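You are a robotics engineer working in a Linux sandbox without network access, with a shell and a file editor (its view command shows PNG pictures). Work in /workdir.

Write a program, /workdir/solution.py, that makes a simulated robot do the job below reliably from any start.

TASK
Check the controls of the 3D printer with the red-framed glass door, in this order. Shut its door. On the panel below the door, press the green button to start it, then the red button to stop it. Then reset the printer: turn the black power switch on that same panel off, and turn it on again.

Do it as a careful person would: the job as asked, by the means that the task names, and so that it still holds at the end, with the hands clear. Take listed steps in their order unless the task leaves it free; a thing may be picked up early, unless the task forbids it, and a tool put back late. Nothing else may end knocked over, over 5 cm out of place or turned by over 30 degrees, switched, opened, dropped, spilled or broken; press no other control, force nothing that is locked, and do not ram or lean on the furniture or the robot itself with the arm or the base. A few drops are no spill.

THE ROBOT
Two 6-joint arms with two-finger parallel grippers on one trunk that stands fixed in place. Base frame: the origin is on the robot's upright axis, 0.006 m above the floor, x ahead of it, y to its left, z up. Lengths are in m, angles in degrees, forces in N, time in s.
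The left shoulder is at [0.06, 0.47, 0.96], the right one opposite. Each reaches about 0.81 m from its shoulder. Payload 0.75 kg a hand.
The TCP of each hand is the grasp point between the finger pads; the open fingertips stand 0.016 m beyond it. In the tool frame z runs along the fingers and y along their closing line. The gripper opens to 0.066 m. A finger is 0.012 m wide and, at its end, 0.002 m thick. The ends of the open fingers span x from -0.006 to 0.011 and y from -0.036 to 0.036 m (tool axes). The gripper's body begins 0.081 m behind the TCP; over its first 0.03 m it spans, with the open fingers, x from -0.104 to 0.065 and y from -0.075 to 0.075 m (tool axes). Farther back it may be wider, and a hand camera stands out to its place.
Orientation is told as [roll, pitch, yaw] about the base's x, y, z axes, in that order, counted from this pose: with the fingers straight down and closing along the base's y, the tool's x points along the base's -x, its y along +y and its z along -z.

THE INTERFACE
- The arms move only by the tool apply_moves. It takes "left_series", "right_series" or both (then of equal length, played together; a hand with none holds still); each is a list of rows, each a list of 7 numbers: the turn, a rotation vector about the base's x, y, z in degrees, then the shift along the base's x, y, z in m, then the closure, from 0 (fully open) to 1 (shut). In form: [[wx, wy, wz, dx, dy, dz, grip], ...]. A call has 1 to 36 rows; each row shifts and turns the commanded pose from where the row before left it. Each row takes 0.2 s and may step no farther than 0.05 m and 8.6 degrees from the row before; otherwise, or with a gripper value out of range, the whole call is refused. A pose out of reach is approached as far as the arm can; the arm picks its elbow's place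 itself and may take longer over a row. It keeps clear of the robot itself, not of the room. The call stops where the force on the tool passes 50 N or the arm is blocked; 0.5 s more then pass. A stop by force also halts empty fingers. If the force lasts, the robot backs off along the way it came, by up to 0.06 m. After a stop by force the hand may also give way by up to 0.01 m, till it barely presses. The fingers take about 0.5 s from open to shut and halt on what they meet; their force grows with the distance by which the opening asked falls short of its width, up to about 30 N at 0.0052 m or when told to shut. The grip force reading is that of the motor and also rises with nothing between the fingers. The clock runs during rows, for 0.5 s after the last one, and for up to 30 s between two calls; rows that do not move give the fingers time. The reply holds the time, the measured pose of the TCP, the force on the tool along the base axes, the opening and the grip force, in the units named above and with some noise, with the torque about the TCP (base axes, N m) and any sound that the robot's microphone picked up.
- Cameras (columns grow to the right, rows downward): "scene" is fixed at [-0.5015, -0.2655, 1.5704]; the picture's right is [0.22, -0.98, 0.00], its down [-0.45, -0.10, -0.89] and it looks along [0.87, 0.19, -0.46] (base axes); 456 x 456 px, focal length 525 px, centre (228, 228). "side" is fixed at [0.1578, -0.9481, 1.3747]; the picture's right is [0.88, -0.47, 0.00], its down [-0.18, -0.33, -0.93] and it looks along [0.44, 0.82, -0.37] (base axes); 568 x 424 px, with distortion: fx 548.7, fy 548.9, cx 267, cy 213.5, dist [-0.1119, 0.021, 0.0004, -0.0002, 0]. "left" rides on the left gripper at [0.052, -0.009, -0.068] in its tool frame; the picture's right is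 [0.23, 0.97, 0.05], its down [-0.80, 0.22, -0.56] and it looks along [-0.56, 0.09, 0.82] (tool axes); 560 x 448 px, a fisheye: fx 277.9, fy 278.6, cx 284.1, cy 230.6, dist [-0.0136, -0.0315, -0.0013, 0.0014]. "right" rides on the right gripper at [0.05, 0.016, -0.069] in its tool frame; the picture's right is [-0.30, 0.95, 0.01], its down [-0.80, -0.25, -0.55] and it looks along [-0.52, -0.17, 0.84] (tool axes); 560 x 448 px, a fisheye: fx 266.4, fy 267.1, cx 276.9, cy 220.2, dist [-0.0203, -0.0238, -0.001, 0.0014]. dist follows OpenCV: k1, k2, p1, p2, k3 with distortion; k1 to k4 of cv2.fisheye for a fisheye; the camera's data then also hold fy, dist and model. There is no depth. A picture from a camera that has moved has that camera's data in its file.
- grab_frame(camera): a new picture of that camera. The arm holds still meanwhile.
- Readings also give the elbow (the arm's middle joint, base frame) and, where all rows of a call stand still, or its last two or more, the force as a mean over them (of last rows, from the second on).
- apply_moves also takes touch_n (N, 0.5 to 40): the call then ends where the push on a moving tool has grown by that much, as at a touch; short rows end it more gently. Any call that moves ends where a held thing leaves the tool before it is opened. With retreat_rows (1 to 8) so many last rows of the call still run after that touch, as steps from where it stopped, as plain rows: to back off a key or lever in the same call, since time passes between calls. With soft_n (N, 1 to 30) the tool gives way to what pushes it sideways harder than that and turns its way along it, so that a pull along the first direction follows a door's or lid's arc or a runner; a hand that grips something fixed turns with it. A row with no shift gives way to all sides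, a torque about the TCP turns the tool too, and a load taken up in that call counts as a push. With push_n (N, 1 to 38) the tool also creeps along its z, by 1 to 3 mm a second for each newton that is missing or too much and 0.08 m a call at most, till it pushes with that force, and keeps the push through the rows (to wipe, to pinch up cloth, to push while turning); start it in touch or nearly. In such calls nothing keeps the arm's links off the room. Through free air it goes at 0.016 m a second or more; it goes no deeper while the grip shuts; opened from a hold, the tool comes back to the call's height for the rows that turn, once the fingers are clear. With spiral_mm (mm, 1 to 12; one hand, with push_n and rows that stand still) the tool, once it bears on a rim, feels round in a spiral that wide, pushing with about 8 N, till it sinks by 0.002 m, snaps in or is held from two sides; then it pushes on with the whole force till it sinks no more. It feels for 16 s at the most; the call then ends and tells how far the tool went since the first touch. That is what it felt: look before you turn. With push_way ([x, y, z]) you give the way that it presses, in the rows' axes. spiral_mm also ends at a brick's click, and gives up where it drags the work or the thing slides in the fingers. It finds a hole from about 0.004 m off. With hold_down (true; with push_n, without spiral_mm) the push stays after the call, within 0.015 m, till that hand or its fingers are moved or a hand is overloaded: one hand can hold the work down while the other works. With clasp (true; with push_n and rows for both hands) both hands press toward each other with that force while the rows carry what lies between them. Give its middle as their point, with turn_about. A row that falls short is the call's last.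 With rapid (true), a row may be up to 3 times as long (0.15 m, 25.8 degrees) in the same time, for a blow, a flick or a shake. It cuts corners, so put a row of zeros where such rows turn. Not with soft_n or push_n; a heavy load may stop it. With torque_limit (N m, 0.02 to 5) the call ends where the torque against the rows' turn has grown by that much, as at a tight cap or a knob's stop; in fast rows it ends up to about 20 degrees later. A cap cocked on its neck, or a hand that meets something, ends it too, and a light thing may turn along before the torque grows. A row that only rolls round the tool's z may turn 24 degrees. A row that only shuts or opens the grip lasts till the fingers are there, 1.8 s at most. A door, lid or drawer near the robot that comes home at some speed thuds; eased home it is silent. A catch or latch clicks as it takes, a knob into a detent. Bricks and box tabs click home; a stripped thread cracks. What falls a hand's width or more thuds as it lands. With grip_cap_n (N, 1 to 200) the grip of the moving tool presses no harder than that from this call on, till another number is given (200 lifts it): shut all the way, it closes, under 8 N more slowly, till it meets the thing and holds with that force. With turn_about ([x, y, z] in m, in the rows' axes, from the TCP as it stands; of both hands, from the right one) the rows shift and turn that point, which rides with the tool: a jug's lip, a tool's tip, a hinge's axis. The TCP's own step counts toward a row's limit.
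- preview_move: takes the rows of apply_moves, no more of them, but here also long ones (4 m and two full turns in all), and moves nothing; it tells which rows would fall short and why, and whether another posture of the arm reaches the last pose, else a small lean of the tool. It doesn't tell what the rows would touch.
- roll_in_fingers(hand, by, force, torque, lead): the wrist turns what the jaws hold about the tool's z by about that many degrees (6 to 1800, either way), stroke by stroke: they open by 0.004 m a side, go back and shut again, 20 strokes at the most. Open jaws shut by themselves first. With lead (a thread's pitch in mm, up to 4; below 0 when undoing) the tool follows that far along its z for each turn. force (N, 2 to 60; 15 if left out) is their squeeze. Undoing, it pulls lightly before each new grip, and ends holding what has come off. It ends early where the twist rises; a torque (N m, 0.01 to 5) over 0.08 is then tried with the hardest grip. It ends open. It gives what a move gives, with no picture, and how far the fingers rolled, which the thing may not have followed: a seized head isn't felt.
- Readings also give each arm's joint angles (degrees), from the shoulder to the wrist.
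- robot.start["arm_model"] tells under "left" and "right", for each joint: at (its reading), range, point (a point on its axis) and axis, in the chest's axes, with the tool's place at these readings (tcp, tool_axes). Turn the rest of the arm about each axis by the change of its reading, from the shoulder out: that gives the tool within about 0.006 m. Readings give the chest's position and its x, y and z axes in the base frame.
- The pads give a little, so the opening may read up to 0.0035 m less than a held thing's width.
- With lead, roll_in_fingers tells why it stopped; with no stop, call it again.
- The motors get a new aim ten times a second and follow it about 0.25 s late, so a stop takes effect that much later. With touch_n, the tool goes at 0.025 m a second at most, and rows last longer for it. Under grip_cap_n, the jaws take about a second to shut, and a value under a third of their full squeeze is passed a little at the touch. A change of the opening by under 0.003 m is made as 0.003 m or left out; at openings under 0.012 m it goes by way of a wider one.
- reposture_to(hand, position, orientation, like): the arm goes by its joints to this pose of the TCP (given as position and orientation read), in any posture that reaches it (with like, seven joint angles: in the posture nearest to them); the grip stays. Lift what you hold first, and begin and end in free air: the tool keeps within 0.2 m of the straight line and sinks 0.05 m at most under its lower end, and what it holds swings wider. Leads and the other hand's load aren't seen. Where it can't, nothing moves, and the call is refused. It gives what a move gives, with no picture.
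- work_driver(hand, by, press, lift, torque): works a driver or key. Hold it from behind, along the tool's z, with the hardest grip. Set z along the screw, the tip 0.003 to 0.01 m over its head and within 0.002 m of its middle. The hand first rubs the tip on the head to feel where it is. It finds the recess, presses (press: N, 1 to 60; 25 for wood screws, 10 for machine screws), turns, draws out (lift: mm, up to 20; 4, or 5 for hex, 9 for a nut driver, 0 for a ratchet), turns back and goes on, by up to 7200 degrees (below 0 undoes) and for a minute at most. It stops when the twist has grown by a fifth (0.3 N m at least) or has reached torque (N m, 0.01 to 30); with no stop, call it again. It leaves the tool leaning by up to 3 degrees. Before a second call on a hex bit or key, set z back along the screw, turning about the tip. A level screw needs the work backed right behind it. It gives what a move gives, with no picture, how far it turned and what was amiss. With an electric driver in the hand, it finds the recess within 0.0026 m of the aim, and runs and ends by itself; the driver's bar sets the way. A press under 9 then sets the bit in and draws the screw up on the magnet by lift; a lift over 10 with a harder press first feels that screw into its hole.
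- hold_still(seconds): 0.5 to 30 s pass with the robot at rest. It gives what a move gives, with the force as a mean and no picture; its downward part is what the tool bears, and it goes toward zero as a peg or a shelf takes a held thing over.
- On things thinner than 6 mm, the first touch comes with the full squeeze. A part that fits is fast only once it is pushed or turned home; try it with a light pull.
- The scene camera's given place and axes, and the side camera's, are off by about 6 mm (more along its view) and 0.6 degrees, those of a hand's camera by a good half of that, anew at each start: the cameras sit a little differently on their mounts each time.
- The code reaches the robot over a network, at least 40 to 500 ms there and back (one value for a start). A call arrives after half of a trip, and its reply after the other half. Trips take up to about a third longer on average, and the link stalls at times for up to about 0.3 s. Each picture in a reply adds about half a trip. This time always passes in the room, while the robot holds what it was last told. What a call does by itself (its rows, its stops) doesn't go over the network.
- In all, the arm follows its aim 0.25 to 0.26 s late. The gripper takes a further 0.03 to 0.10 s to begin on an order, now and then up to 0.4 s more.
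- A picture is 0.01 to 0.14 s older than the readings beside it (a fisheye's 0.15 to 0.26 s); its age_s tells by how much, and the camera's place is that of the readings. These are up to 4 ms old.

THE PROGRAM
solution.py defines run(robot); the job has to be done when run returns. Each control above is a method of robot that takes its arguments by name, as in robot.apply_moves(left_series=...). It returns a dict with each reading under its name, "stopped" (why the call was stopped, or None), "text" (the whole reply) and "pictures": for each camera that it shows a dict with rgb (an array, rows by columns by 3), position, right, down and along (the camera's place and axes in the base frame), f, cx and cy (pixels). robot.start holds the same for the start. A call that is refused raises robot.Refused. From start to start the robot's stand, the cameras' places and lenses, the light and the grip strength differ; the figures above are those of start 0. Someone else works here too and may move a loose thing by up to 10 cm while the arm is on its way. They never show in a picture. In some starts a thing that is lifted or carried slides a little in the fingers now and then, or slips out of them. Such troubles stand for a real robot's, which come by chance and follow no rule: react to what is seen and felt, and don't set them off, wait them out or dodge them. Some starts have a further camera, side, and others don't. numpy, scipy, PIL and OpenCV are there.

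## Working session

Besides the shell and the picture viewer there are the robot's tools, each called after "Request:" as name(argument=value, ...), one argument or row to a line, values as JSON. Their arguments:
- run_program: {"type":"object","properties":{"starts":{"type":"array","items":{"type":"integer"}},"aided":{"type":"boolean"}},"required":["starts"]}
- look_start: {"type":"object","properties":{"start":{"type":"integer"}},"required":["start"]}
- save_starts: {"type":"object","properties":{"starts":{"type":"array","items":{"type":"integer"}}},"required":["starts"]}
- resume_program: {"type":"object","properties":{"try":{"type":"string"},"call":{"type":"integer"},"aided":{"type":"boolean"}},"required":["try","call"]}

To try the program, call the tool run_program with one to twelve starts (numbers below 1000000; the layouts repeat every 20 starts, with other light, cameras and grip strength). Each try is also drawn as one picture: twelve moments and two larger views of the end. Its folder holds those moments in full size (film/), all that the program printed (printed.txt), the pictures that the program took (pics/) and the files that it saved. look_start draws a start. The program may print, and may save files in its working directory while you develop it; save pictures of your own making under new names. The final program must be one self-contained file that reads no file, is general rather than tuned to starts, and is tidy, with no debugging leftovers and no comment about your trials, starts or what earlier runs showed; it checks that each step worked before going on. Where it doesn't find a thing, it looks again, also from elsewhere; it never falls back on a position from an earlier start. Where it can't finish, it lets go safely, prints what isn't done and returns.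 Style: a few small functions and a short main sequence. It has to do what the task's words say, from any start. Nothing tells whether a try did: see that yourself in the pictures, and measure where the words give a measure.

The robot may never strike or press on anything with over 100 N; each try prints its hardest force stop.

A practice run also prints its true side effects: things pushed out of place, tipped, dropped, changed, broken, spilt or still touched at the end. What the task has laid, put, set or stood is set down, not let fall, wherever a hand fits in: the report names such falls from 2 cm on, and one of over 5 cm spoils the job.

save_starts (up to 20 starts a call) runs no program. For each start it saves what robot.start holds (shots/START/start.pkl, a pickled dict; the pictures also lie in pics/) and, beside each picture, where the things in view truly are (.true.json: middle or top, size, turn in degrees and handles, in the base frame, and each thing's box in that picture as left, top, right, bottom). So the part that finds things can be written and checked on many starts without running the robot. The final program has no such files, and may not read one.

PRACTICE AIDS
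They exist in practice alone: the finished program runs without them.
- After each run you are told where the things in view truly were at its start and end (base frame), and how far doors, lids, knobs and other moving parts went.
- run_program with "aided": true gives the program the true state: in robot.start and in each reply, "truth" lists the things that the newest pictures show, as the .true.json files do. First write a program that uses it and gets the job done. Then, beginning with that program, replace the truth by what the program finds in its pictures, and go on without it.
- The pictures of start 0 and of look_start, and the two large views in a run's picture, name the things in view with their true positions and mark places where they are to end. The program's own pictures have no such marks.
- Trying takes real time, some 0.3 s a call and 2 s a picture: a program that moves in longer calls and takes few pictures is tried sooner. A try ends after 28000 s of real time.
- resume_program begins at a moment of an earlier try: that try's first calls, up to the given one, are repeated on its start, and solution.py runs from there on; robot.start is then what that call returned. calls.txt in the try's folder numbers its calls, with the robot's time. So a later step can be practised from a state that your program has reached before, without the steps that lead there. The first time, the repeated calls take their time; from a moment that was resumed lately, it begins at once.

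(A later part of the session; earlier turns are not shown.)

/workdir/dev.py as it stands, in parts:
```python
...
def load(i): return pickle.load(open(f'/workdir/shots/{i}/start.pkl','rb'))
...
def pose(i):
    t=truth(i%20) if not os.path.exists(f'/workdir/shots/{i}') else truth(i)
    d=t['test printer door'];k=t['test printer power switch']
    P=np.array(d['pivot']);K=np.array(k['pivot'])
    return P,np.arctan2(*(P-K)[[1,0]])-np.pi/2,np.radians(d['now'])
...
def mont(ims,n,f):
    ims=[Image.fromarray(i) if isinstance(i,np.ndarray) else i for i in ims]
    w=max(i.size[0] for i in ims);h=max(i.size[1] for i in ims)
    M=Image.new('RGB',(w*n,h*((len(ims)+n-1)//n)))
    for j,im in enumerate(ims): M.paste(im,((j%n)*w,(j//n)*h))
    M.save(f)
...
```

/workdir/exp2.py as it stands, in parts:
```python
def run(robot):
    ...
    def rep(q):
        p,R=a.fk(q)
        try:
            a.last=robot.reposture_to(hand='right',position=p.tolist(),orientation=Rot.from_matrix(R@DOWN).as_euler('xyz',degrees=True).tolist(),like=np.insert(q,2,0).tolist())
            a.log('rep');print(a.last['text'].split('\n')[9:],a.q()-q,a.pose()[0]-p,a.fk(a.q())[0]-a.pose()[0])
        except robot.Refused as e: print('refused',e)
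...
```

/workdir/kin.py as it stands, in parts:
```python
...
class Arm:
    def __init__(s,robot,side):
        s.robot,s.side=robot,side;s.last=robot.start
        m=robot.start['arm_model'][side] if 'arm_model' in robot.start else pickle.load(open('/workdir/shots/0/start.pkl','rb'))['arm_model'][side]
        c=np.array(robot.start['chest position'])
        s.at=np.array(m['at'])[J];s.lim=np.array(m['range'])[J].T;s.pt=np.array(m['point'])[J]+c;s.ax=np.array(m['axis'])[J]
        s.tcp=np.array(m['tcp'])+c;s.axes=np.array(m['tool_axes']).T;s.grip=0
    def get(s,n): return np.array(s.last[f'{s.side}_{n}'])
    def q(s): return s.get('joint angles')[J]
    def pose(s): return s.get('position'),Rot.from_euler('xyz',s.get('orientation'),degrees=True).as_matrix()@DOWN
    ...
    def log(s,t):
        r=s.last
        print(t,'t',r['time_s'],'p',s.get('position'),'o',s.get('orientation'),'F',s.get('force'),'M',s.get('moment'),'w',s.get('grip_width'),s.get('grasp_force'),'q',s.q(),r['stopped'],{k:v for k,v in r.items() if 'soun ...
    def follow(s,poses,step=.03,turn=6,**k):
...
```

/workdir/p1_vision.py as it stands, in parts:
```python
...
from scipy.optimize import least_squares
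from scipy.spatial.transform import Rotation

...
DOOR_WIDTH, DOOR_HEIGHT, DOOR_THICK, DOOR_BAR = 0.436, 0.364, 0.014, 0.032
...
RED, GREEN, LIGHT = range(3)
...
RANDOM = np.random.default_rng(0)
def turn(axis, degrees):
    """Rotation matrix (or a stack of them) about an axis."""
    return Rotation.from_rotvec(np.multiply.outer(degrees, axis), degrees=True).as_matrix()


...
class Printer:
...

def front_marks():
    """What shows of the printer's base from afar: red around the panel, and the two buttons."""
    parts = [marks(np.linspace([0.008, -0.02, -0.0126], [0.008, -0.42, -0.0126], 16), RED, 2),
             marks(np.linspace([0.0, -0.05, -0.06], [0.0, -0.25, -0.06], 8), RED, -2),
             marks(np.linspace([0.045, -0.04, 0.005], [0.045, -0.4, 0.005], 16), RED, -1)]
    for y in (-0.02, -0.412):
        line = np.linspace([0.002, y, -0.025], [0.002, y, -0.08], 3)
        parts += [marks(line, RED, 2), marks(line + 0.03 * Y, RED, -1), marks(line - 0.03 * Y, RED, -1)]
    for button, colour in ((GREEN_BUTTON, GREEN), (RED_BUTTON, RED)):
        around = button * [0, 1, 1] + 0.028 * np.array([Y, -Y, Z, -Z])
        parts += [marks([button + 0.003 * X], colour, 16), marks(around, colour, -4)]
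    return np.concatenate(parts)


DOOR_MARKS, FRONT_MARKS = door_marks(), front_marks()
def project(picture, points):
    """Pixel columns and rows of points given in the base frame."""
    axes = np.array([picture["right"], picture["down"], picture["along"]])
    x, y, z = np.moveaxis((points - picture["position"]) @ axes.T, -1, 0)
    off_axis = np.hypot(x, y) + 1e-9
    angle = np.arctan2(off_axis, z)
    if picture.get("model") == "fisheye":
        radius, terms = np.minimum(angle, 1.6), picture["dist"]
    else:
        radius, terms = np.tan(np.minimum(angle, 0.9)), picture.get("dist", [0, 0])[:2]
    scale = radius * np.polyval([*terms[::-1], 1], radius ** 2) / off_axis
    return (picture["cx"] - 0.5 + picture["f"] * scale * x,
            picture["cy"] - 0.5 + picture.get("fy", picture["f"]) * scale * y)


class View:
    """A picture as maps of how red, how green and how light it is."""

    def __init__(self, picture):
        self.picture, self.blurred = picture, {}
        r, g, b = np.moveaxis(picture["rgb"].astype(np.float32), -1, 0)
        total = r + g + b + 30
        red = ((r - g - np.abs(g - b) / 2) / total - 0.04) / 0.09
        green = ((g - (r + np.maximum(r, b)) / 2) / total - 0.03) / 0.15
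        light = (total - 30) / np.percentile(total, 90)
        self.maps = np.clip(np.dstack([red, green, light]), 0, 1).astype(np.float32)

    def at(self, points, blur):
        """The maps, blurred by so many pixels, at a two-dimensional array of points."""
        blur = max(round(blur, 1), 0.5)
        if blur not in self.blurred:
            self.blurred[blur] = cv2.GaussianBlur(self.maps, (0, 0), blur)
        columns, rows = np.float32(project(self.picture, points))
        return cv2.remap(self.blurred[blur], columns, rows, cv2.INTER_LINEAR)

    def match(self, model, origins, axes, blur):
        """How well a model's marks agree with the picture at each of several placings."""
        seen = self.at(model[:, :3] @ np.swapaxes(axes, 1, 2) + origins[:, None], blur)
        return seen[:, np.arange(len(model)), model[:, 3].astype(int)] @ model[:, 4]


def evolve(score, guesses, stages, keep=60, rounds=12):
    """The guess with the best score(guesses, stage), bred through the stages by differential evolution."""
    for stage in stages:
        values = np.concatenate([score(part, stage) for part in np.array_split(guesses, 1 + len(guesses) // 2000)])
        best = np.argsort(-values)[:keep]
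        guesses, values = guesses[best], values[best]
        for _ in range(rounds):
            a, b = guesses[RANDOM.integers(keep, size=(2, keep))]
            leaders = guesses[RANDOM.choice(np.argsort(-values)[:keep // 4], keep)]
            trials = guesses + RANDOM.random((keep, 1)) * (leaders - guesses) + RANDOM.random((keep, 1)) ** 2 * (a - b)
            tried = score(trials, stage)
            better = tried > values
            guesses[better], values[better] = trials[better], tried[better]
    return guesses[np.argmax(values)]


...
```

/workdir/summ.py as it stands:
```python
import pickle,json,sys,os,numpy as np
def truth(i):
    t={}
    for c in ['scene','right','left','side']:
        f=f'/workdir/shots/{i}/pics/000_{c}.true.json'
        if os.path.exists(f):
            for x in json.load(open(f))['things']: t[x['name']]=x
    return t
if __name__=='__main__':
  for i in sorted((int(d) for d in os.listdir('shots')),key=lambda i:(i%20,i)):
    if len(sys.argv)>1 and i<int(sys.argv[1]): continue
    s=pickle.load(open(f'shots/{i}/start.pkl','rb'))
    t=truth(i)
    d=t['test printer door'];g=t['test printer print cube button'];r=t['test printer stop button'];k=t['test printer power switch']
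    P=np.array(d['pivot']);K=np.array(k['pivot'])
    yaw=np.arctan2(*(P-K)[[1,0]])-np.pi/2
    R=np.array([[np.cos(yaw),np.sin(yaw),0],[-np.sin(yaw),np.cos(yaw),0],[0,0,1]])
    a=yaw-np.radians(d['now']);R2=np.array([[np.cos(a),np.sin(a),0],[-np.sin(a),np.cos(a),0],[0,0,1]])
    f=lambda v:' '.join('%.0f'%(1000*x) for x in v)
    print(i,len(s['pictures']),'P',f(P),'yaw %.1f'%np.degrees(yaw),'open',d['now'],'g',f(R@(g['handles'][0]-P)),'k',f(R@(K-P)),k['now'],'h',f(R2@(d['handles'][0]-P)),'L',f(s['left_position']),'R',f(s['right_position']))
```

```bash
cd /workdir; python3 - <<'E'
s=open('p1_vision.py').read()
i=s.index('class View:')
s=s[:i]+'''class View:
    """A picture as maps of how red, how green and how light it is."""

    def __init__(self, picture):
        self.picture, self.on_hand = picture, picture.get("model") == "fisheye"
        r, g, b = np.moveaxis(picture["rgb"].astype(np.float32), -1, 0)
        total = r + g + b + 30
        red = ((r - g - np.abs(g - b) / 2) / total - 0.04) / 0.09
        green = ((g - (r + np.maximum(r, b)) / 2) / total - 0.03) / 0.15
        light = (total - 30) / np.percentile(total, 90)
        self.maps = np.clip(np.dstack([red, green, light]), 0, 1).astype(np.float32)

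    def matcher(self, blur):
        """A function that tells how well marks agree with the picture, blurred by so many degrees."""
        maps = cv2.GaussianBlur(self.maps, (0, 0), self.picture["f"] * np.radians(blur))

        def match(model, points):
            seen = cv2.remap(maps, *project(self.picture, points), cv2.INTER_LINEAR)
            return seen[:, np.arange(len(model)), model[:, 3].astype(int)] @ model[:, 4]
        return match

    def red_finder(self, slack):
        """A function of points: 1 within some degrees of red, -1 far from it, 0 where they may be hidden."""
        smooth = cv2.GaussianBlur(self.maps, (0, 0), 1)
        away = cv2.distanceTransform(np.uint8(smooth[..., RED] < 0.45), cv2.DIST_L2, 3)
        near = 2 * np.exp(-(np.degrees(away / self.picture["f"]) / slack) ** 2) - 1
        near = np.float32(np.where(smooth[..., LIGHT] < 0.15, np.maximum(near, 0), near))
        return lambda points: cv2.remap(near, *project(self.picture, points), cv2.INTER_LINEAR)


def evolve(score, guesses, keep=60, rounds=30):
    """The best of the guesses, improved by differential evolution; the very best comes first."""
    values = np.concatenate([score(part) for part in np.array_split(guesses, 1 + len(guesses) // 2000)])
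    for _ in range(rounds):
        best = np.argsort(-values)[:keep]
        guesses, values = guesses[best], values[best]
        a, b = guesses[RANDOM.integers(keep, size=(2, keep))]
        leaders = guesses[RANDOM.integers(keep // 4, size=keep)]
        trials = guesses + RANDOM.random((keep, 1)) * (leaders - guesses + a - b)
        tried = score(trials)
        better = tried > values
        guesses[better], values[better] = trials[better], tried[better]
    return guesses[np.argsort(-values)]


def place(points, guesses, heading):
    """Points of the printer (heading 3) or of its door (heading 4) in the base frame, for each guess."""
    return points @ turn(Z, -guesses[:, heading]) + guesses[:, None, :3]


def rough_guesses(views):
    """Guesses at (hinge x, y, z, the printer's yaw, the door's yaw) that put its red parts on red."""
    guesses = RANDOM.uniform([0.35, -0.65, 0.82, -75, 0], [0.95, 0.55, 1.0, 35, 115], (60000, 5))
    guesses[:, 4] = guesses[:, 3] - guesses[:, 4]
    for slack in (2.5, 1.2):
        finders = [view.red_finder(5 if view.on_hand else slack) for view in views]

        def score(guesses):
            points = np.hstack([place(DOOR_LINES, guesses, 4), place(FRONT_LINES, guesses, 3)])
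            return sum(red(points).sum(1) for red in finders)
        guesses = evolve(score, guesses, keep=300, rounds=40)
    return guesses


def fit_printer(views):
    """The printer as the views show it, and how well it agrees with them."""
    rough = rough_guesses(views)[:1]
    doubt = np.repeat([3.0 if view.on_hand else 0.5 for view in views], 3)
    spread = np.r_[0.015, 0.015, 0.015, 3, 3, doubt]
    guesses = np.c_[rough, 0 * doubt[None]]
    model = np.r_[DOOR_MARKS, FRONT_MARKS]
    for blur, shake in ((1.0, 1), (0.4, 0.15)):
        matchers = [view.matcher(blur * (1 + view.on_hand)) for view in views]

        def score(guesses):
            points = np.hstack([place(DOOR_MARKS[:, :3], guesses, 4), place(FRONT_MARKS[:, :3], guesses, 3)])
            total = -0.5 * np.sum((guesses[:, 5:] / doubt) ** 2, 1)
            for view, match, error in zip(views, matchers, np.hsplit(guesses[:, 5:], len(views))):
                eye = view.picture["position"]
                total += match(model, (points - eye) @ turn(error, 1) + eye)
            return total
        guesses = evolve(score, RANDOM.normal(guesses[0], shake * spread, (2000, len(spread))), 100, 100)
    best = guesses[0]
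    return Printer(best[:3], best[3], best[3] - best[4]), score(guesses[:1])[0], rough[0]
'''
s=s.replace('''    return (picture["cx"] - 0.5 + picture["f"] * scale * x,
            picture["cy"] - 0.5 + picture.get("fy", picture["f"]) * scale * y)''','''    return np.float32([picture["cx"] - 0.5 + picture["f"] * scale * x,
                       picture["cy"] - 0.5 + picture.get("fy", picture["f"]) * scale * y])''')
s=s.replace('''front_marks()


def project''','''front_marks()
DOOR_LINES = DOOR_MARKS[:, :3].reshape(4, 8, -1, 3).mean(1).reshape(-1, 3)
FRONT_LINES = FRONT_MARKS[(FRONT_MARKS[:, 3] == RED) & (FRONT_MARKS[:, 4] > 0), :3]


def project''')
open('p1_vision.py','w').write(s)
E
cat > t_find.py <<'E'
import os;os.environ['OMP_NUM_THREADS']='1';os.environ['OPENBLAS_NUM_THREADS']='1'
from dev import *
import p1_vision as V,time,sys
from multiprocessing import Pool
cv2.setNumThreads(1)
def f(i):
    P,y,a=pose(i);t=np.r_[P,np.degrees([y,y-a])];out=[]
    pics=load(i)['pictures']
    for cams in(['scene','right','left'],['scene','right','left','side']):
        vs=[V.View(pics[c]) for c in cams if c in pics];t0=time.time()
        p,s,r=V.fit_printer(vs)
        x=np.r_[p.hinge,p.yaw,p.yaw-p.door]
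        edge=lambda x:x[:3]+V.turn(V.Z,x[4])@[0,-.42,.25]
        out.append(np.r_[(x-t)*[1000,1000,1000,1,1],1000*np.linalg.norm(edge(x)-edge(t)),s,(r-t)*[1000,1000,1000,1,1],time.time()-t0])
    return out
with Pool(2) as p: A=np.array(p.map(f,range(int(sys.argv[1]),int(sys.argv[2]))))
np.set_printoptions(precision=0)
for k in range(2):
    a=A[:,k];print('rms',np.sqrt((a**2).mean(0)),'\nmax',abs(a).max(0),'scores',np.sort(a[:,6])[:8])
    for i,r in enumerate(a):
        if np.linalg.norm(r[:3])>25 or abs(r[3])>3 or r[5]>25: print(i+int(sys.argv[1]),r)
E
python3 t_find.py 0 60
```

```text
rms [ 34.  24. 108.  47.  15. 146. 117.  35.  31. 108.  46.  16.   2.] 
max [ 200.  142.  834.  112.   81. 1046.  175.  176.  139.  811.  109.   84.    3.] scores [40. 44. 64. 75. 82. 84. 89. 99.]
0 [-15.  -2.  16.  -2.   9.  72. 102. -17.  15.  10.   2.   9.   2.]
2 [-11.  20.   1. -86.   3.  12. 105.   2.  13.  24. -86.   0.   2.]
3 [  7.  -5. -12. -70.   2.  24. 104.  12. -19.  20. -67.   4.   2.]
7 [ 14.  12.   5. -69.   2.  23. 114.  -3.  46.   6. -64.   8.   2.]
8 [  -4.   19.   -5. -112.    2.    9.   82.    8.   27.   13. -108.    3.    2.]
10 [ -2.  26.  -7. -76.   4.   9.  99.  -5.  25.  19. -74.   8.   2.]
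11 [  4.   4.   5. -70.   2.  12.  89.  29.  25.   1. -67.  -2.   2.]
12 [ 200.  142. -834.   -0.   81. 1046.   40.  114.  139. -811.   15.   78.    2.]
15 [-12.  16. -19.   1.   1.  26. 126.  63.  47. -74.   6.   4.   2.]
17 [ -4.  10. -17. -90.   2.  18. 107. -13.  35.   3. -85.   6.   2.]
22 [ -7.   2.  -7. -86.   3.  21. 120.   3.  11.   0. -85.   4.   2.]
23 [  2. -16.   7.  -0.   2.  28. 122.  15. -13.  -7.  -0.   0.   2.]
25 [  -2.   11.  -12. -102.    2.   12.   99.   13.  -19.   25. -102.    3.    2.]
27 [  9.  20.  -1. -68.   4.  21. 107.  -7.  63.   1. -60.  11.   2.]
28 [   6.    7.   -9. -110.    1.   10.  103.    4.   16.   15. -109.    3.    2.]
31 [  7.  18. -11. -69.   3.  20. 104.  23.  14.  -4. -69.   1.   2.]
40 [ 33.  -6.   0.  -2.  28. 221.  64.  97.  19. -91.   2.  32.   2.]
43 [  6.   4. -10. -69.   0.  12. 104.  21. -25.  25. -69.   1.   2.]
47 [-11.  10.  -9. -69.   3.  14. 107.  -5.  30.   5. -65.   7.   2.]
50 [ -7.   8. -10. -76.   2.  11. 109.   2. -27.  34. -77.   0.   2.]
51 [ -2.   7. -28. -69.   1.  28. 107. -20.  11.  -1. -67.   4.   2.]
52 [-162.   95.  -18.   -0.   74.  336.   44. -176.   92.  -96.   12.   84.    3.]
53 [  4.   0.  -6. -84.   2.  14.  99.  20.  -4.   6. -86.  -3.   3.]
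58 [ 11.   6.   0. -86.   3.  22. 101.  15. -10.  39. -84.   3.   2.]
59 [ -6.  39. -10. -87.   2.  26.  75. -18.  79. -29. -86.   3.   3.]
rms [  5.   5.   6.  35.   1.   9. 183.  20.  13.  14.  35.   3.   3.] 
max [ 14.  14.  24. 103.   2.  24. 253.  88.  40.  33. 102.  10.   4.] scores [134. 135. 135. 141. 144. 144. 146. 146.]
2 [ -3.   2.   5. -88.   1.   9. 134.   2.   0.  22. -89.   1.   2.]
3 [  7.   0.  -5. -71.   1.  13. 158.   8. -11.  17. -69.   1.   2.]
7 [ 14.   6.   3. -70.   0.  16. 160.  27.  17.  10. -69.  -1.   3.]
11 [  3.   3.  -0. -70.   1.   7. 146.  23.   2.  10. -71.  -4.   2.]
25 [   7.    1.   -5. -103.    0.    8.  141.    7.  -16.   22. -102.    2.    3.]
29 [ 14.  12.   6. -62.   0.  16. 144.  88.  40. -23. -55.   9.   3.]
31 [ -0.   8. -11. -71.   2.  11. 146.  24.  16.   5. -70.   1.   3.]
47 [ -6.   5.  -6. -69.   1.   8. 160.   2.  19.   9. -66.   4.   3.]
51 [ -0.  10. -24. -68.   1.  24. 146.  -9.   0.   2. -69.   0.   3.]
53 [  5.  -4.  -6. -84.   1.  12. 156.  20.  -4.   7. -84.  -3.   3.]
58 [ 11.   2.   1. -87.   1.  15. 144.  19.  -1.  26. -83.   1.   3.]
59 [  4.  -3.   3. -87.   0.   7. 146.   7. -18.  22. -88.   0.   4.]
```

```bash
cd /workdir; python3 - <<'E'
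s=open('p1_vision.py').read()
i=s.index('    def red_finder');j=s.index('def evolve')
s=s[:i]+'''    def red_matcher(self, slack):
        """A function that tells how much red lies within some degrees of points, less the points that miss it."""
        smooth = cv2.GaussianBlur(self.maps, (0, 0), 1)
        reach = np.float32(self.picture["f"] * np.radians(slack))
        red = np.uint8(smooth[..., RED] > 0.45)
        outline = RANDOM.permutation(np.argwhere(red > cv2.erode(red, None))[:, ::-1]) / reach
        spots = np.float32([[-99, -99], *outline[np.unique(np.round(outline * 1.5), axis=0, return_index=True)[1]]])
        in_sight = np.float32(smooth[..., LIGHT] > 0.2)

        def match(points):
            pixels = project(self.picture, points)
            gaps = cdist(pixels.reshape(2, -1).T / reach, spots, "sqeuclidean").reshape(len(points), -1, len(spots))
            missed = cv2.remap(in_sight, *pixels, cv2.INTER_LINEAR) * (1 - np.exp(-gaps.min(2)))
            return np.exp(-gaps.min(1)).sum(1) - missed.sum(1)
        return match


'''+s[j:]
s=s.replace('from scipy.spatial.transform','from scipy.spatial.distance import cdist\nfrom scipy.spatial.transform')
i=s.index('    for slack in (2.5');j=s.index('def fit_printer')
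s=s[:i]+'''    matchers = [view.red_matcher(6 if view.on_hand else 2.2) for view in views]

    def score(guesses):
        points = np.hstack([place(DOOR_LINES, guesses, 4), place(FRONT_LINES, guesses, 3)])
        return sum(match(points) for match in matchers)
    return evolve(score, guesses, keep=200, rounds=50)


'''+s[j:]
s=s.replace('60000','30000').replace('len(guesses) // 2000','len(guesses) // 500')
open('p1_vision.py','w').write(s)
E
python3 t_find.py 0 60
```

```text
rms [  7.   8.   8.   8.   1.  15. 123.  13.  14.  15.   6.   3.   5.] 
max [ 28.  25.  38.  61.   2.  52. 175.  69.  44.  40.  41.   6.   7.] scores [ 50.  73.  84.  88.  96. 101. 104. 105.]
23 [  1. -15.   7.  -0.   2.  28. 122.  -6. -26.  25.  -1.   3.   6.]
30 [  1. -17.  14.  -1.   1.  27. 101.  -7. -18.  11.  -3.   1.   5.]
40 [ -3. -25.  38. -61.   1.  52.  50.  20.   7. -26. -41.  -0.   5.]
50 [-16.  12. -14.   0.  -0.  26. 116. -16.   3. -12.   1.   1.   5.]
52 [-28. -24.   6.   1.   0.  39.  73. -69. -24.  31.   8.   5.   6.]
rms [  4.   5.   5.   0.   0.   8. 191.  11.  10.  10.   2.   2.   8.] 
max [ 11.  12.  15.   1.   1.  15. 253.  63.  28.  28.   6.   4.  11.] scores [133. 135. 139. 153. 157. 164. 167. 168.]
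```

```bash
cd /workdir; python3 - <<'E'
from dev import *
mont([Image.fromarray(load(i)['pictures'][c]['rgb']).resize((380,340)) for i in(40,52) for c in('scene','right')],4,'pics/a.png')
E
```

```text
(no output)
```

View /workdir/pics/a.png

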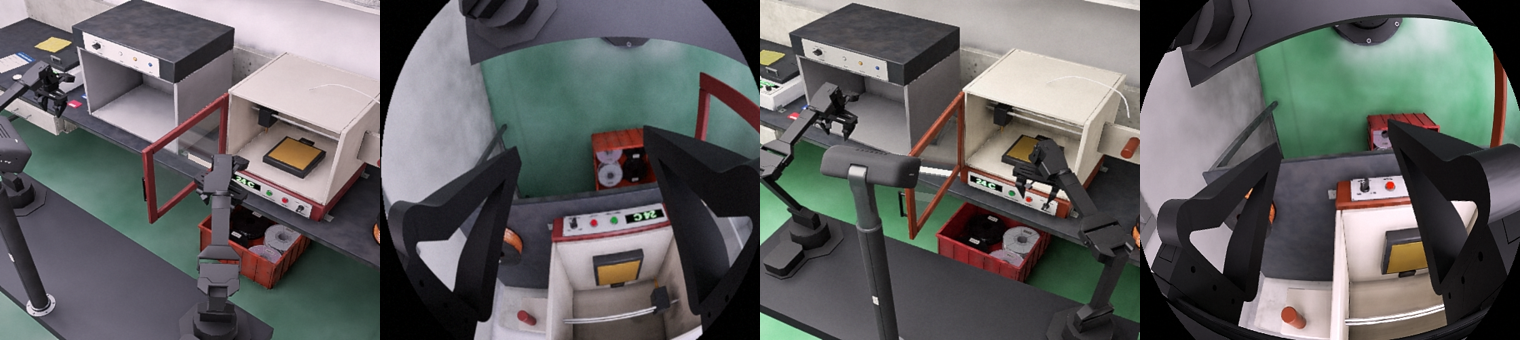

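```bash
cd /workdir; python3 - <<'E'
s=open('p1_vision.py').read()
i=s.index('def rough_guesses')
s=s[:i]+'''def rough_guesses(views):
    """A few guesses at (hinge x, y, z, the printer's yaw, the door's yaw) that account for the red in view."""
    matchers = [view.red_matcher(6 if view.on_hand else 2.2) for view in views]

    def score(guesses):
        points = np.hstack([place(DOOR_LINES, guesses, 4), place(FRONT_LINES, guesses, 3)])
        return sum(match(points) for match in matchers)

    for yaw in range(-75, 35, 22):
        guesses = RANDOM.uniform([0.35, -0.65, 0.82, yaw, 0], [0.95, 0.55, 1.0, yaw + 22, 115], (8000, 5))
        guesses[:, 4] = guesses[:, 3] - guesses[:, 4]
        yield evolve(score, guesses, rounds=20)


def refine_guess(views, guess):
    """(How well it fits, the printer) for the best fit near a guess, allowing for each camera's pointing error."""
    doubt = np.repeat([3.0 if view.on_hand else 0.5 for view in views], 3)
    spread, guess = np.r_[0.02, 0.02, 0.02, 5, 3, doubt], np.r_[guess, 0 * doubt]
    model = np.r_[DOOR_MARKS, FRONT_MARKS]

    def score(guesses):
        points = np.hstack([place(DOOR_MARKS[:, :3], guesses, 4), place(FRONT_MARKS[:, :3], guesses, 3)])
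        total = -0.5 * np.sum((guesses[:, 5:] / doubt) ** 2, 1)
        for view, match, error in zip(views, matchers, np.hsplit(guesses[:, 5:], len(views))):
            eye = view.picture["position"]
            total += match(model, (points - eye) @ turn(error, 1) + eye)
        return total

    for blur, shake in ((1.0, 1), (0.4, 0.2)):
        matchers = [view.matcher(blur * (1 + view.on_hand)) for view in views]
        guess = evolve(score, RANDOM.normal(guess, shake * spread, (1500, len(spread))), keep=80, rounds=80)
    return score(guess[None])[0], Printer(guess[:3], guess[3], guess[3] - guess[4])


def fit_printer(views):
    return max((refine_guess(views, guess) for guess in rough_guesses(views)), key=lambda fit: fit[0])
'''
s=s.replace('return guesses[np.argsort(-values)]','return guesses[np.argmax(values)]').replace('; the very best comes first.','.')
open('p1_vision.py','w').write(s)
s=open('t_find.py').read()
s=s.replace('p,s,r=V.fit_printer(vs)','s,p=V.fit_printer(vs)').replace('(r-t)*[1000,1000,1000,1,1],','')
open('t_find.py','w').write(s)
E
(python3 t_find.py 0 60 > find.log 2>&1 &) ; sleep 1
```

```text
(no output)
```

```bash
cd /workdir; cat > p2_arm.py <<'E'


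# The arm

FINGERS_DOWN = np.diag([-1.0, 1.0, -1.0])
FINGERTIP = 0.016
JOINTS = [0, 1, 3, 4, 5, 6]
# Balls (x, y, z, radius) around the shut hand in the tool's axes; all but the fingers' have room to spare.
HAND_BALLS = np.array([[0, 0, 0.008, 0.004], [0, 0, -0.02, 0.016], [0, 0, -0.055, 0.034], [0.05, 0, -0.08, 0.04],
                       [0, 0.05, -0.11, 0.055], [0, -0.05, -0.11, 0.055], [-0.085, 0, -0.115, 0.055],
                       [0, 0, -0.155, 0.06]])
BALL_RADII = np.r_[HAND_BALLS[:, 3], 0.06, 0.06, 0.06, 0.06, 0.09, 0.06, 0.06]
ROBOT_BOXES = [([-0.25, -0.61, 0.78], [0.18, 0.61, 0.835]), ([-0.26, -0.05, 0.8], [-0.15, 0.05, 1.5]),
               ([-0.3, -0.15, 1.42], [-0.08, 0.15, 1.7]),
               ([-0.14, 0.41, 0.8], [0.12, 0.53, 0.98]), ([-0.14, -0.53, 0.8], [0.12, -0.41, 0.98])]
# The bench, all that stands on it, and the wall at its right end, in the printer's axes.
ROOM_BOXES = [([-0.065, -1, -1], [0.7, 2, -0.09]), ([0.0, -1, -0.09], [0.7, 2, 0.7]), ([-2, -2, -1], [1, -0.97, 1])]
# The door's leaf and its handle, in the door's axes.
DOOR_BOXES = [([0, -DOOR_WIDTH, 0], [DOOR_THICK, 0, DOOR_HEIGHT]), ([-0.045, -0.412, 0.065], [0, -0.39, 0.205])]


class Unfinished(Exception):
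    """A step could not be done."""


def twist(to, start):
    """The rotation vector, in degrees, from one set of axes to another."""
    return Rotation.from_matrix(to @ np.swapaxes(start, -1, -2)).as_rotvec(degrees=True)


def pointing(yaw, dip, roll=0.0):
    """Tool axes with the fingers headed along yaw and dipped below level; with no roll the camera is below."""
    return turn(Z, yaw) @ turn(Y, dip - 90) @ FINGERS_DOWN @ turn(Z, roll)


def obstacles(printer, door_angles=None):
    """Boxes to keep clear of, as (origin, axes, low corner, high corner)."""
    groups = [(np.zeros(3), 0.0, ROBOT_BOXES), (printer.hinge, printer.yaw, ROOM_BOXES)]
    groups += [(printer.hinge, printer.yaw - angle, DOOR_BOXES) for angle in door_angles or [printer.door]]
    return [(origin, turn(Z, yaw), *np.array(box)) for origin, yaw, boxes in groups for box in boxes]


class Arm:
    """One arm: its kinematics, its planning and its moves. Poses are (fingertip position, tool axes)."""

    def __init__(self, robot, side):
        self.robot, self.side, self.reply, self.grip = robot, side, robot.start, 0.0
        model = {name: np.array(value) for name, value in robot.start["arm_model"][side].items()}
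        chest = robot.start["chest position"]
        self.zero, self.limits = model["at"][JOINTS], model["range"][JOINTS].T
        self.pivots, self.axes = model["point"][JOINTS] + chest, model["axis"][JOINTS]
        self.tcp, self.tool_axes = model["tcp"] + chest, model["tool_axes"].T
        self.command = self.zero
        # Where friction leaves each joint, counted from its command, after it has turned down and up.
        self.lag = np.array([[0.2, 2.0, 0.6, 0.3, 0.5, 0.3], [-0.15, 0.2, -0.2, -0.2, -0.2, -0.2]])

    def read(self, name):
        return np.array(self.reply[f"{self.side}_{name}"])

    def pose(self):
        axes = Rotation.from_euler("xyz", self.read("orientation"), degrees=True).as_matrix() @ FINGERS_DOWN
        return self.read("position") + FINGERTIP * axes[:, 2], axes

    def posture(self):
        return self.exactly(*self.pose(), self.read("joint angles")[JOINTS])

    def forward(self, joints):
        """Fingertip, tool axes and the centres of the balls around hand and arm, for one posture or many."""
        turned, shift, places = np.eye(3), np.zeros(3), []
        for pivot, axis, angle in zip(self.pivots, self.axes, (joints - self.zero).T):
            places.append(turned @ pivot + shift)
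            turned = turned @ turn(axis, angle)
            shift = places[-1] - turned @ pivot
        tcp, axes = turned @ self.tcp + shift, turned @ self.tool_axes
        shoulder, elbow, wrist = places[1], places[2], places[4]
        balls = [*(tcp + axes @ ball[:3] for ball in HAND_BALLS), *np.linspace(wrist, elbow, 5),
                 *np.linspace(elbow, shoulder, 5)[1:3]]
        return tcp + FINGERTIP * axes[..., 2], axes, np.stack(balls, -2)

    @staticmethod
    def clearance(balls, boxes):
        """How far each ball is from the nearest box and, for the hand's, from the upper arm."""
        gaps = np.linalg.norm(balls[..., None, :] - balls[..., None, -2:, :], axis=-1).min(-1) - 0.04
        gaps[..., len(HAND_BALLS):] = 1
        for origin, axes, low, high in boxes:
            local = (balls - origin) @ axes
            beyond = np.maximum(low - local, local - high)
            gaps = np.minimum(gaps, np.linalg.norm(np.maximum(beyond, 0), axis=-1) + np.minimum(beyond.max(-1), 0))
        return gaps - BALL_RADII

    def exactly(self, tip, axes, near):
        """The posture, near a given one, that has this pose."""
        def misfit(joints):
            at, turned, _ = self.forward(joints)
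            return np.r_[1000 * (at - tip), twist(turned, axes), 0.02 * (joints - near)]
        return least_squares(misfit, near, method="lm").x

    def reach(self, tip, axes, boxes, near, insist=1.0, leeway=0.001):
        """A posture clear of the boxes with the fingertip there and its axes much like these, or None.

        The wrist stays bent the way it is in near, and the elbow is never quite straight."""
        low, high = self.limits + [[8], [-8]]
        low[2] = 32
        low[4], high[4] = (15, high[4]) if near[4] > 0 else (low[4], -15)

        def misfit(joints):
            at, turned, balls = self.forward(joints)
            return np.r_[(at - tip) / leeway, 1000 * np.minimum(self.clearance(balls, boxes), 0),
                         insist * twist(turned, axes), 0.02 * (joints - near)]
        fit = least_squares(misfit, np.clip(near, low, high), bounds=(low, high), max_nfev=60)
        return fit.x if np.abs(fit.fun[:-9]).max() < 4 else None

    def route(self, start, goal, boxes):
        """Postures that lead from start to goal, by two waypoints, clear of the boxes."""
        def paths(detours):
            corners = np.linspace(start, goal, 4) + np.pad(detours.reshape(-1, 2, 6), ((0, 0), (1, 1), (0, 0)))
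            return corners, np.hstack([np.linspace(corners[:, i], corners[:, i + 1], 16, axis=1) for i in range(3)])

        def gaps(path):
            return self.clearance(self.forward(path.reshape(-1, 6))[2], boxes).min(1).reshape(path.shape[:2])

        def score(detours):
            path = paths(detours)[1]
            steps, crowding = np.linalg.norm(np.diff(path, axis=1), axis=2), np.maximum(0.04 - gaps(path), 0) ** 2
            return -np.sum(steps ** 2 + 1e5 * (1 + steps) * crowding[:, 1:], 1)

        for spread in (15, 30, 45):
            detours = RANDOM.normal(0, spread, (300, 12)) * np.linspace(0, 1, 300)[:, None]
            corners, path = paths(evolve(score, detours, keep=40, rounds=25))
            room = gaps(path)[0]
            within = np.all((corners > self.limits[0] + 3) & (corners < self.limits[1] - 3))
            if within and room.min() > min(room[0], room[-1], 0.02) - 0.005:
                return corners[0]
        raise Unfinished(f"no clear way for the {self.side} arm")

    def travel(self, goal, boxes):
        """Go to a posture through free air, in hops so short that the arm keeps to the planned way."""
        if goal is None:
            raise Unfinished(f"the {self.side} arm can't reach")
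        corners = self.route(self.posture(), goal, boxes)
        for start, end in zip(corners, corners[1:]):
            for joints in np.linspace(start, end, 2 + int(np.abs(end - start).max() / 25))[1:]:
                self.hop(joints)

    def hop(self, joints):
        tip, axes, _ = self.forward(joints)
        self.reply = self.robot.reposture_to(
            hand=self.side, position=(tip - FINGERTIP * axes[:, 2]).tolist(), like=np.insert(joints, 2, 0).tolist(),
            orientation=Rotation.from_matrix(axes @ FINGERS_DOWN).as_euler("xyz", degrees=True).tolist())
        self.command = joints
        if self.reply["stopped"]:
            raise Unfinished(self.reply["stopped"])

    def play(self, commands, **options):
        """Command these postures, one a row. Tells why the arm was stopped, if it was."""
        tips, axes, _ = self.forward(np.vstack([self.command, commands]))
        shifts = np.diff(tips - FINGERTIP * axes[:, :, 2], axis=0)
        rows = np.c_[twist(axes[1:], axes[:-1]), shifts, np.full(len(shifts), self.grip)].tolist()
        for first in range(0, len(rows), 36):
            self.reply = self.robot.apply_moves(**{f"{self.side}_series": rows[first:first + 36]}, **options)
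            if self.reply["stopped"]:
                break
        self.command = self.posture() if self.reply["stopped"] else commands[-1]
        return self.reply["stopped"]

    def set_grip(self, closure, **options):
        self.grip = closure
        self.play([self.command] * 2, **options)

    def glide(self, tip, axes, step=0.012, **options):
        """Move straight to a pose close by, leading each joint's command by what its friction holds back."""
        (start, turned), postures = self.pose(), [self.posture()]
        swing = twist(axes, turned)
        count = 1 + int(max(np.linalg.norm(tip - start) / step, np.linalg.norm(swing) / 6))
        for part in np.arange(1, count + 1) / count:
            postures.append(self.exactly(start + part * (tip - start), turn(swing, part) @ turned, postures[-1]))
        change = postures[-1] - postures[0]
        lag = np.where(np.abs(change) < 0.08, postures[0] - self.command, np.choose(change > 0, self.lag))
        stopped = self.play(np.array(postures) - lag, **options)
        now = self.posture()
        learnt = np.array([now < postures[0] - 0.4, now > postures[0] + 0.4]) & (np.abs(now - postures[-1]) < 1.2)
        if not stopped:
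            self.lag += 0.7 * learnt * (now - self.command - self.lag)
        return stopped


# The door

HIGH_POSTURE, LOW_POSTURE = np.array([0, -30, 95, 0, 90, 0.0]), np.array([20, 35, 110, 30, -55, -15.0])
AJAR = 4.0


def plan_swing(arm, printer):
    """Door angles and postures by which the fingertips swing the door as far towards shut as this arm can."""
    angles, postures, near = [], [], HIGH_POSTURE + [40, 0, 0, 0, -30, 0]
    for angle in np.linspace(printer.door + 9, AJAR, int(printer.door / 3) + 3):
        door_axes = turn(Z, printer.yaw - angle)
        tip = printer.hinge + door_axes @ [-0.004, 0.036 - DOOR_WIDTH, 0.26]
        away = (tip - arm.pivots[0]) * [1, 1, 0]
        heading = away / np.linalg.norm(away) + 0.7 * door_axes[:, 0]
        axes = pointing(np.degrees(np.arctan2(heading[1], heading[0])), 35)
        near = arm.reach(tip, axes, obstacles(printer, [min(angle, printer.door)]), near, insist=0.05)
        if near is None:
            break
        angles.append(angle)
        postures.append(near)
    return angles, postures
E
cat > t_plan.py <<'E'
import os;os.environ['OMP_NUM_THREADS']='1';os.environ['OPENBLAS_NUM_THREADS']='1'
from dev import load,pose
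import time,types
exec(open('p1_vision.py').read()+open('p2_arm.py').read())
np.set_printoptions(precision=0)
for i in range(20):
    rb=types.SimpleNamespace(start=load(i));P,y,a=pose(i);pr=Printer(P,np.degrees(y),np.degrees(a))
    arms=[Arm(rb,s) for s in('right','left')];out=f'{i} {pr.door:.0f}';t0=time.time()
    while pr.door>AJAR+1:
        pl=[(arm,*plan_swing(arm,pr)) for arm in arms]
        arm,an,po=min(pl,key=lambda p:min(p[1],default=999))
        if not an or an[-1]>pr.door-5: out+=' STUCK';break
        po=np.array(po);r=arm.route(arm.zero,po[0],obstacles(pr))
        path=np.vstack([np.linspace(a,b,40) for a,b in zip(r,r[1:])]);c=arm.clearance(arm.forward(path)[2],obstacles(pr)).min(1)*1000
        out+=f' | {arm.side[0]} to {an[-1]:.0f} {po[0]} {po[-1]} jump {abs(np.diff(po,axis=0)).max():.0f} cl {c[0]:.0f},{c.min():.0f},{c[-1]:.0f}'.replace('.','')
        pr.door=an[-1]
    print(' '.join(out.split()),'%.0fs'%(time.time()-t0))
E
python3 t_plan.py; cat find.log
```

```text
0 90 | l to 57 [ 62 -5 88 11 45 -15] [ 74 52 32 -105 15 88] jump 101 cl 71,62,62 | r to 4 [ 61 -24 101 -24 66 43] [ 5 10 73 -9 41 10] jump 17 cl 16,7,7 14s
1 91 | l to 16 [ 62 -49 117 13 64 -17] [ 64 55 32 -164 15 149] jump 111 cl 71,43,43 | r to 4 [ 49 -22 101 -16 55 27] [ 35 -7 92 -28 44 34] jump 11 cl -5,-5,45 15s
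2 84 | l to 16 [ 35 -41 112 12 63 -22] [ 58 52 32 -127 15 110] jump 110 cl 71,47,47 | r to 4 [ 46 -1 81 -19 52 29] [ 35 14 64 -26 50 31] jump 11 cl 63,40,48 10s
3 67 | l to 13 [ 56 -28 106 7 51 -10] [ 53 54 32 -167 15 150] jump 114 cl 71,62,62 | r to 4 [ 44 3 77 -16 48 25] [ 36 20 56 -23 51 27] jump 9 cl 69,52,55 8s
4 63 STUCK 0s
5 98 | l to 31 [ 41 -41 112 12 62 -21] [ 63 50 32 -88 15 76] jump 71 cl 71,52,52 | r to 4 [ 49 -8 88 -19 54 31] [ 26 21 54 -16 49 18] jump 12 cl 26,26,43 7s
6 86 | l to 10 [ 65 -49 119 12 62 -15] [ 61 55 32 -167 15 152] jump 100 cl 71,44,44 | r to 4 [ 45 -17 99 -15 51 25] [ 38 -6 92 -29 44 35] jump 10 cl 35,35,50 7s
7 67 | l to 16 [ 58 -26 107 6 49 -8] [ 57 50 32 -76 15 68] jump 56 cl 71,62,62 | r to 4 [ 45 2 80 -17 49 26] [ 35 20 58 -23 48 27] jump 10 cl 70,47,52 8s
8 108 | l to 16 [ 9 -52 115 3 72 -24] [ 53 51 32 -105 15 92] jump 85 cl 73,3,3 | r to 4 [ 44 10 71 -16 46 23] [ 35 34 35 -18 53 20] jump 9 cl 51,51,59 9s
9 60 | l to 51 [ 63 32 43 15 39 -20] [ 72 54 32 167 15 -149] jump 126 cl 71,38,38 | r to 4 [ 72 -5 84 -49 100 34] [ -2 -38 116 -38 59 44] jump 29 cl -50,-50,-0 12s
10 74 | l to 34 [ 57 -12 95 8 46 -12] [ 61 55 32 -166 15 144] jump 155 cl 71,62,62 | r to 4 [ 49 -10 91 -21 56 35] [ 22 16 64 -19 45 22] jump 13 cl -6,-6,37 10s
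11 67 | l to 4 [ 56 -42 115 8 58 -11] [ 53 45 32 -24 23 27] jump 9 cl 71,51,51 3s
12 82 | l to 16 [ 59 -42 115 11 59 -16] [ 66 50 32 -83 15 74] jump 61 cl 71,51,51 | r to 4 [ 50 -17 98 -18 54 30] [ 37 -4 90 -31 46 37] jump 12 cl -25,-25,42 8s
13 79 | l to 10 [ 59 -45 115 10 60 -13] [ 59 50 32 -91 15 82] jump 67 cl 71,48,48 | r to 4 [ 45 -5 86 -15 49 24] [ 39 8 73 -26 48 31] jump 9 cl 64,52,55 6s
14 71 STUCK 1s
15 59 | r to 4 [ 57 -7 90 -51 76 65] [-16 -16 100 -27 45 31] jump 17 cl -18,-18,-0 4s
16 54 | r to 4 [ 78 1 84 -58 76 68] [ 16 -26 108 -38 54 46] jump 20 cl 33,-0,-0 5s
17 89 | l to 10 [ 37 -52 116 8 69 -19] [ 56 53 32 -137 15 120] jump 115 cl 71,35,35 | r to 4 [ 44 1 79 -16 49 24] [ 38 15 63 -25 50 30] jump 9 cl 57,55,56 8s
18 84 | l to 10 [ 46 -51 116 10 66 -17] [ 58 49 32 -77 15 70] jump 55 cl 72,39,39 | r to 4 [ 45 -2 82 -16 50 25] [ 39 11 69 -27 50 32] jump 9 cl 65,40,54 10s
19 81 | l to 10 [ 49 -48 116 10 63 -17] [ 59 49 32 -67 15 61] jump 46 cl 71,43,43 | r to 4 [ 46 -3 84 -16 50 26] [ 39 9 71 -28 49 33] jump 10 cl 55,40,52 12s
```

```bash
cd /workdir; python3 - <<'E'
s=open('p2_arm.py').read()
i=s.index('def plan_swing')
s=s[:i]+'''def plan_swing(arm, printer):
    """Door angles and postures by which the fingertips swing the door as far towards shut as this arm can."""
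    angles, postures = [], []
    for angle in np.linspace(printer.door + 9, AJAR, int(printer.door / 3) + 3):
        facing = printer.yaw - angle
        tip = printer.hinge + turn(Z, facing) @ [-0.004, 0.036 - DOOR_WIDTH, 0.26]
        ahead, left, _ = (tip - arm.pivots[0]) @ turn(Z, facing)
        axes = pointing(facing + np.clip(0.6 * np.degrees(np.arctan2(left, ahead)), -55, 55), 35)
        near = postures[-1] if postures else arm.reach(tip, axes, [], HIGH_POSTURE, insist=0.3, leeway=1)
        posture = arm.reach(tip, axes, obstacles(printer, [min(angle, printer.door)]), near, insist=0.05)
        if posture is None or postures and np.abs(posture - near).max() > 30:
            break
        angles.append(angle)
        postures.append(posture)
    return angles, postures
'''
s=s.replace('HIGH_POSTURE, insist=0.3, leeway=1)','HIGH_POSTURE, insist=0.1, leeway=0.02, strict=False)')
s=s.replace('leeway=0.001):','leeway=0.001, strict=True):').replace("if np.abs(fit.fun[:-9]).max() < 4 else","if not strict or np.abs(fit.fun[:-9]).max() < 4 else")
s=s.replace("(15, high[4]) if near[4] > 0 else (low[4], -15)","(20, high[4]) if near[4] > 0 else (low[4], -20)")
open('p2_arm.py','w').write(s)
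s=open('t_plan.py').read()
s=s.replace('for i in range(20):','import sys\nfor i in eval(sys.argv[1]):')
open('t_plan.py','w').write(s)
E
python3 t_plan.py '[0,1,8]+[a+b for a in (4,9,14,15,16) for b in(0,20,40)]'; cat find.log
```

```text
0 90 | r to 4 [ 88 38 32 -67 104 92] [ 5 10 73 -9 41 9] jump 10 cl 71,19,19 9s
1 91 | l to 22 [ 50 -50 121 29 64 -35] [ 68 44 32 -23 24 26] jump 9 cl 71,39,39 | r to 4 [ 67 -20 102 -41 64 56] [ 35 -7 93 -29 44 34] jump 4 cl -46,-46,59 10s
8 108 | l to 19 [-39 -37 114 54 103 -82] [ 52 45 32 -21 20 24] jump 10 cl 73,57,57 | r to 4 [ 51 12 66 -32 57 40] [ 35 34 35 -18 53 19] jump 7 cl 51,51,60 7s
4 63 | r to 4 [ 58 26 45 -61 118 93] [-18 -22 104 -28 48 32] jump 7 cl 38,38,41 4s
24 63 | r to 4 [ 58 26 45 -61 118 93] [-18 -22 104 -28 48 32] jump 7 cl 54,39,41 4s
44 63 | r to 4 [ 58 26 45 -61 118 93] [-18 -22 104 -28 48 32] jump 7 cl 72,41,41 4s
9 60 | r to 4 [ 70 21 53 -58 118 102] [ -3 -38 116 -38 59 44] jump 9 cl -15,-15,27 5s
29 60 | r to 4 [ 70 21 53 -58 118 102] [ -3 -38 116 -38 59 44] jump 9 cl 30,27,27 7s
49 60 | r to 4 [ 70 21 53 -58 118 102] [ -3 -38 116 -38 59 44] jump 9 cl 0,0,27 4s
14 71 | r to 4 [ 65 27 43 -62 118 93] [-19 -17 100 -21 44 24] jump 8 cl 73,37,37 4s
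34 71 | r to 4 [ 65 27 42 -62 118 93] [-18 -17 100 -21 44 24] jump 8 cl 72,37,37 7s
54 71 | r to 4 [ 65 27 42 -62 118 93] [-18 -17 100 -21 44 24] jump 8 cl 73,37,37 4s
15 59 | r to 4 [ 57 22 51 -59 118 90] [-16 -16 100 -26 45 31] jump 9 cl -18,-18,48 4s
35 59 | r to 4 [ 57 22 51 -59 118 90] [-16 -16 100 -26 45 30] jump 9 cl 12,12,48 4s
55 59 | r to 4 [ 57 22 51 -59 118 90] [-16 -16 100 -26 45 30] jump 9 cl -21,-21,48 4s
16 54 | r to 4 [ 77 33 35 -63 118 88] [ 16 -26 108 -38 54 46] jump 9 cl 33,33,40 4s
36 54 | r to 4 [ 77 33 34 -63 118 88] [ 16 -26 108 -38 54 46] jump 9 cl 71,40,40 5s
56 54 | r to 4 [ 77 33 34 -63 118 88] [ 16 -26 108 -38 54 46] jump 9 cl 49,40,40 5s
```

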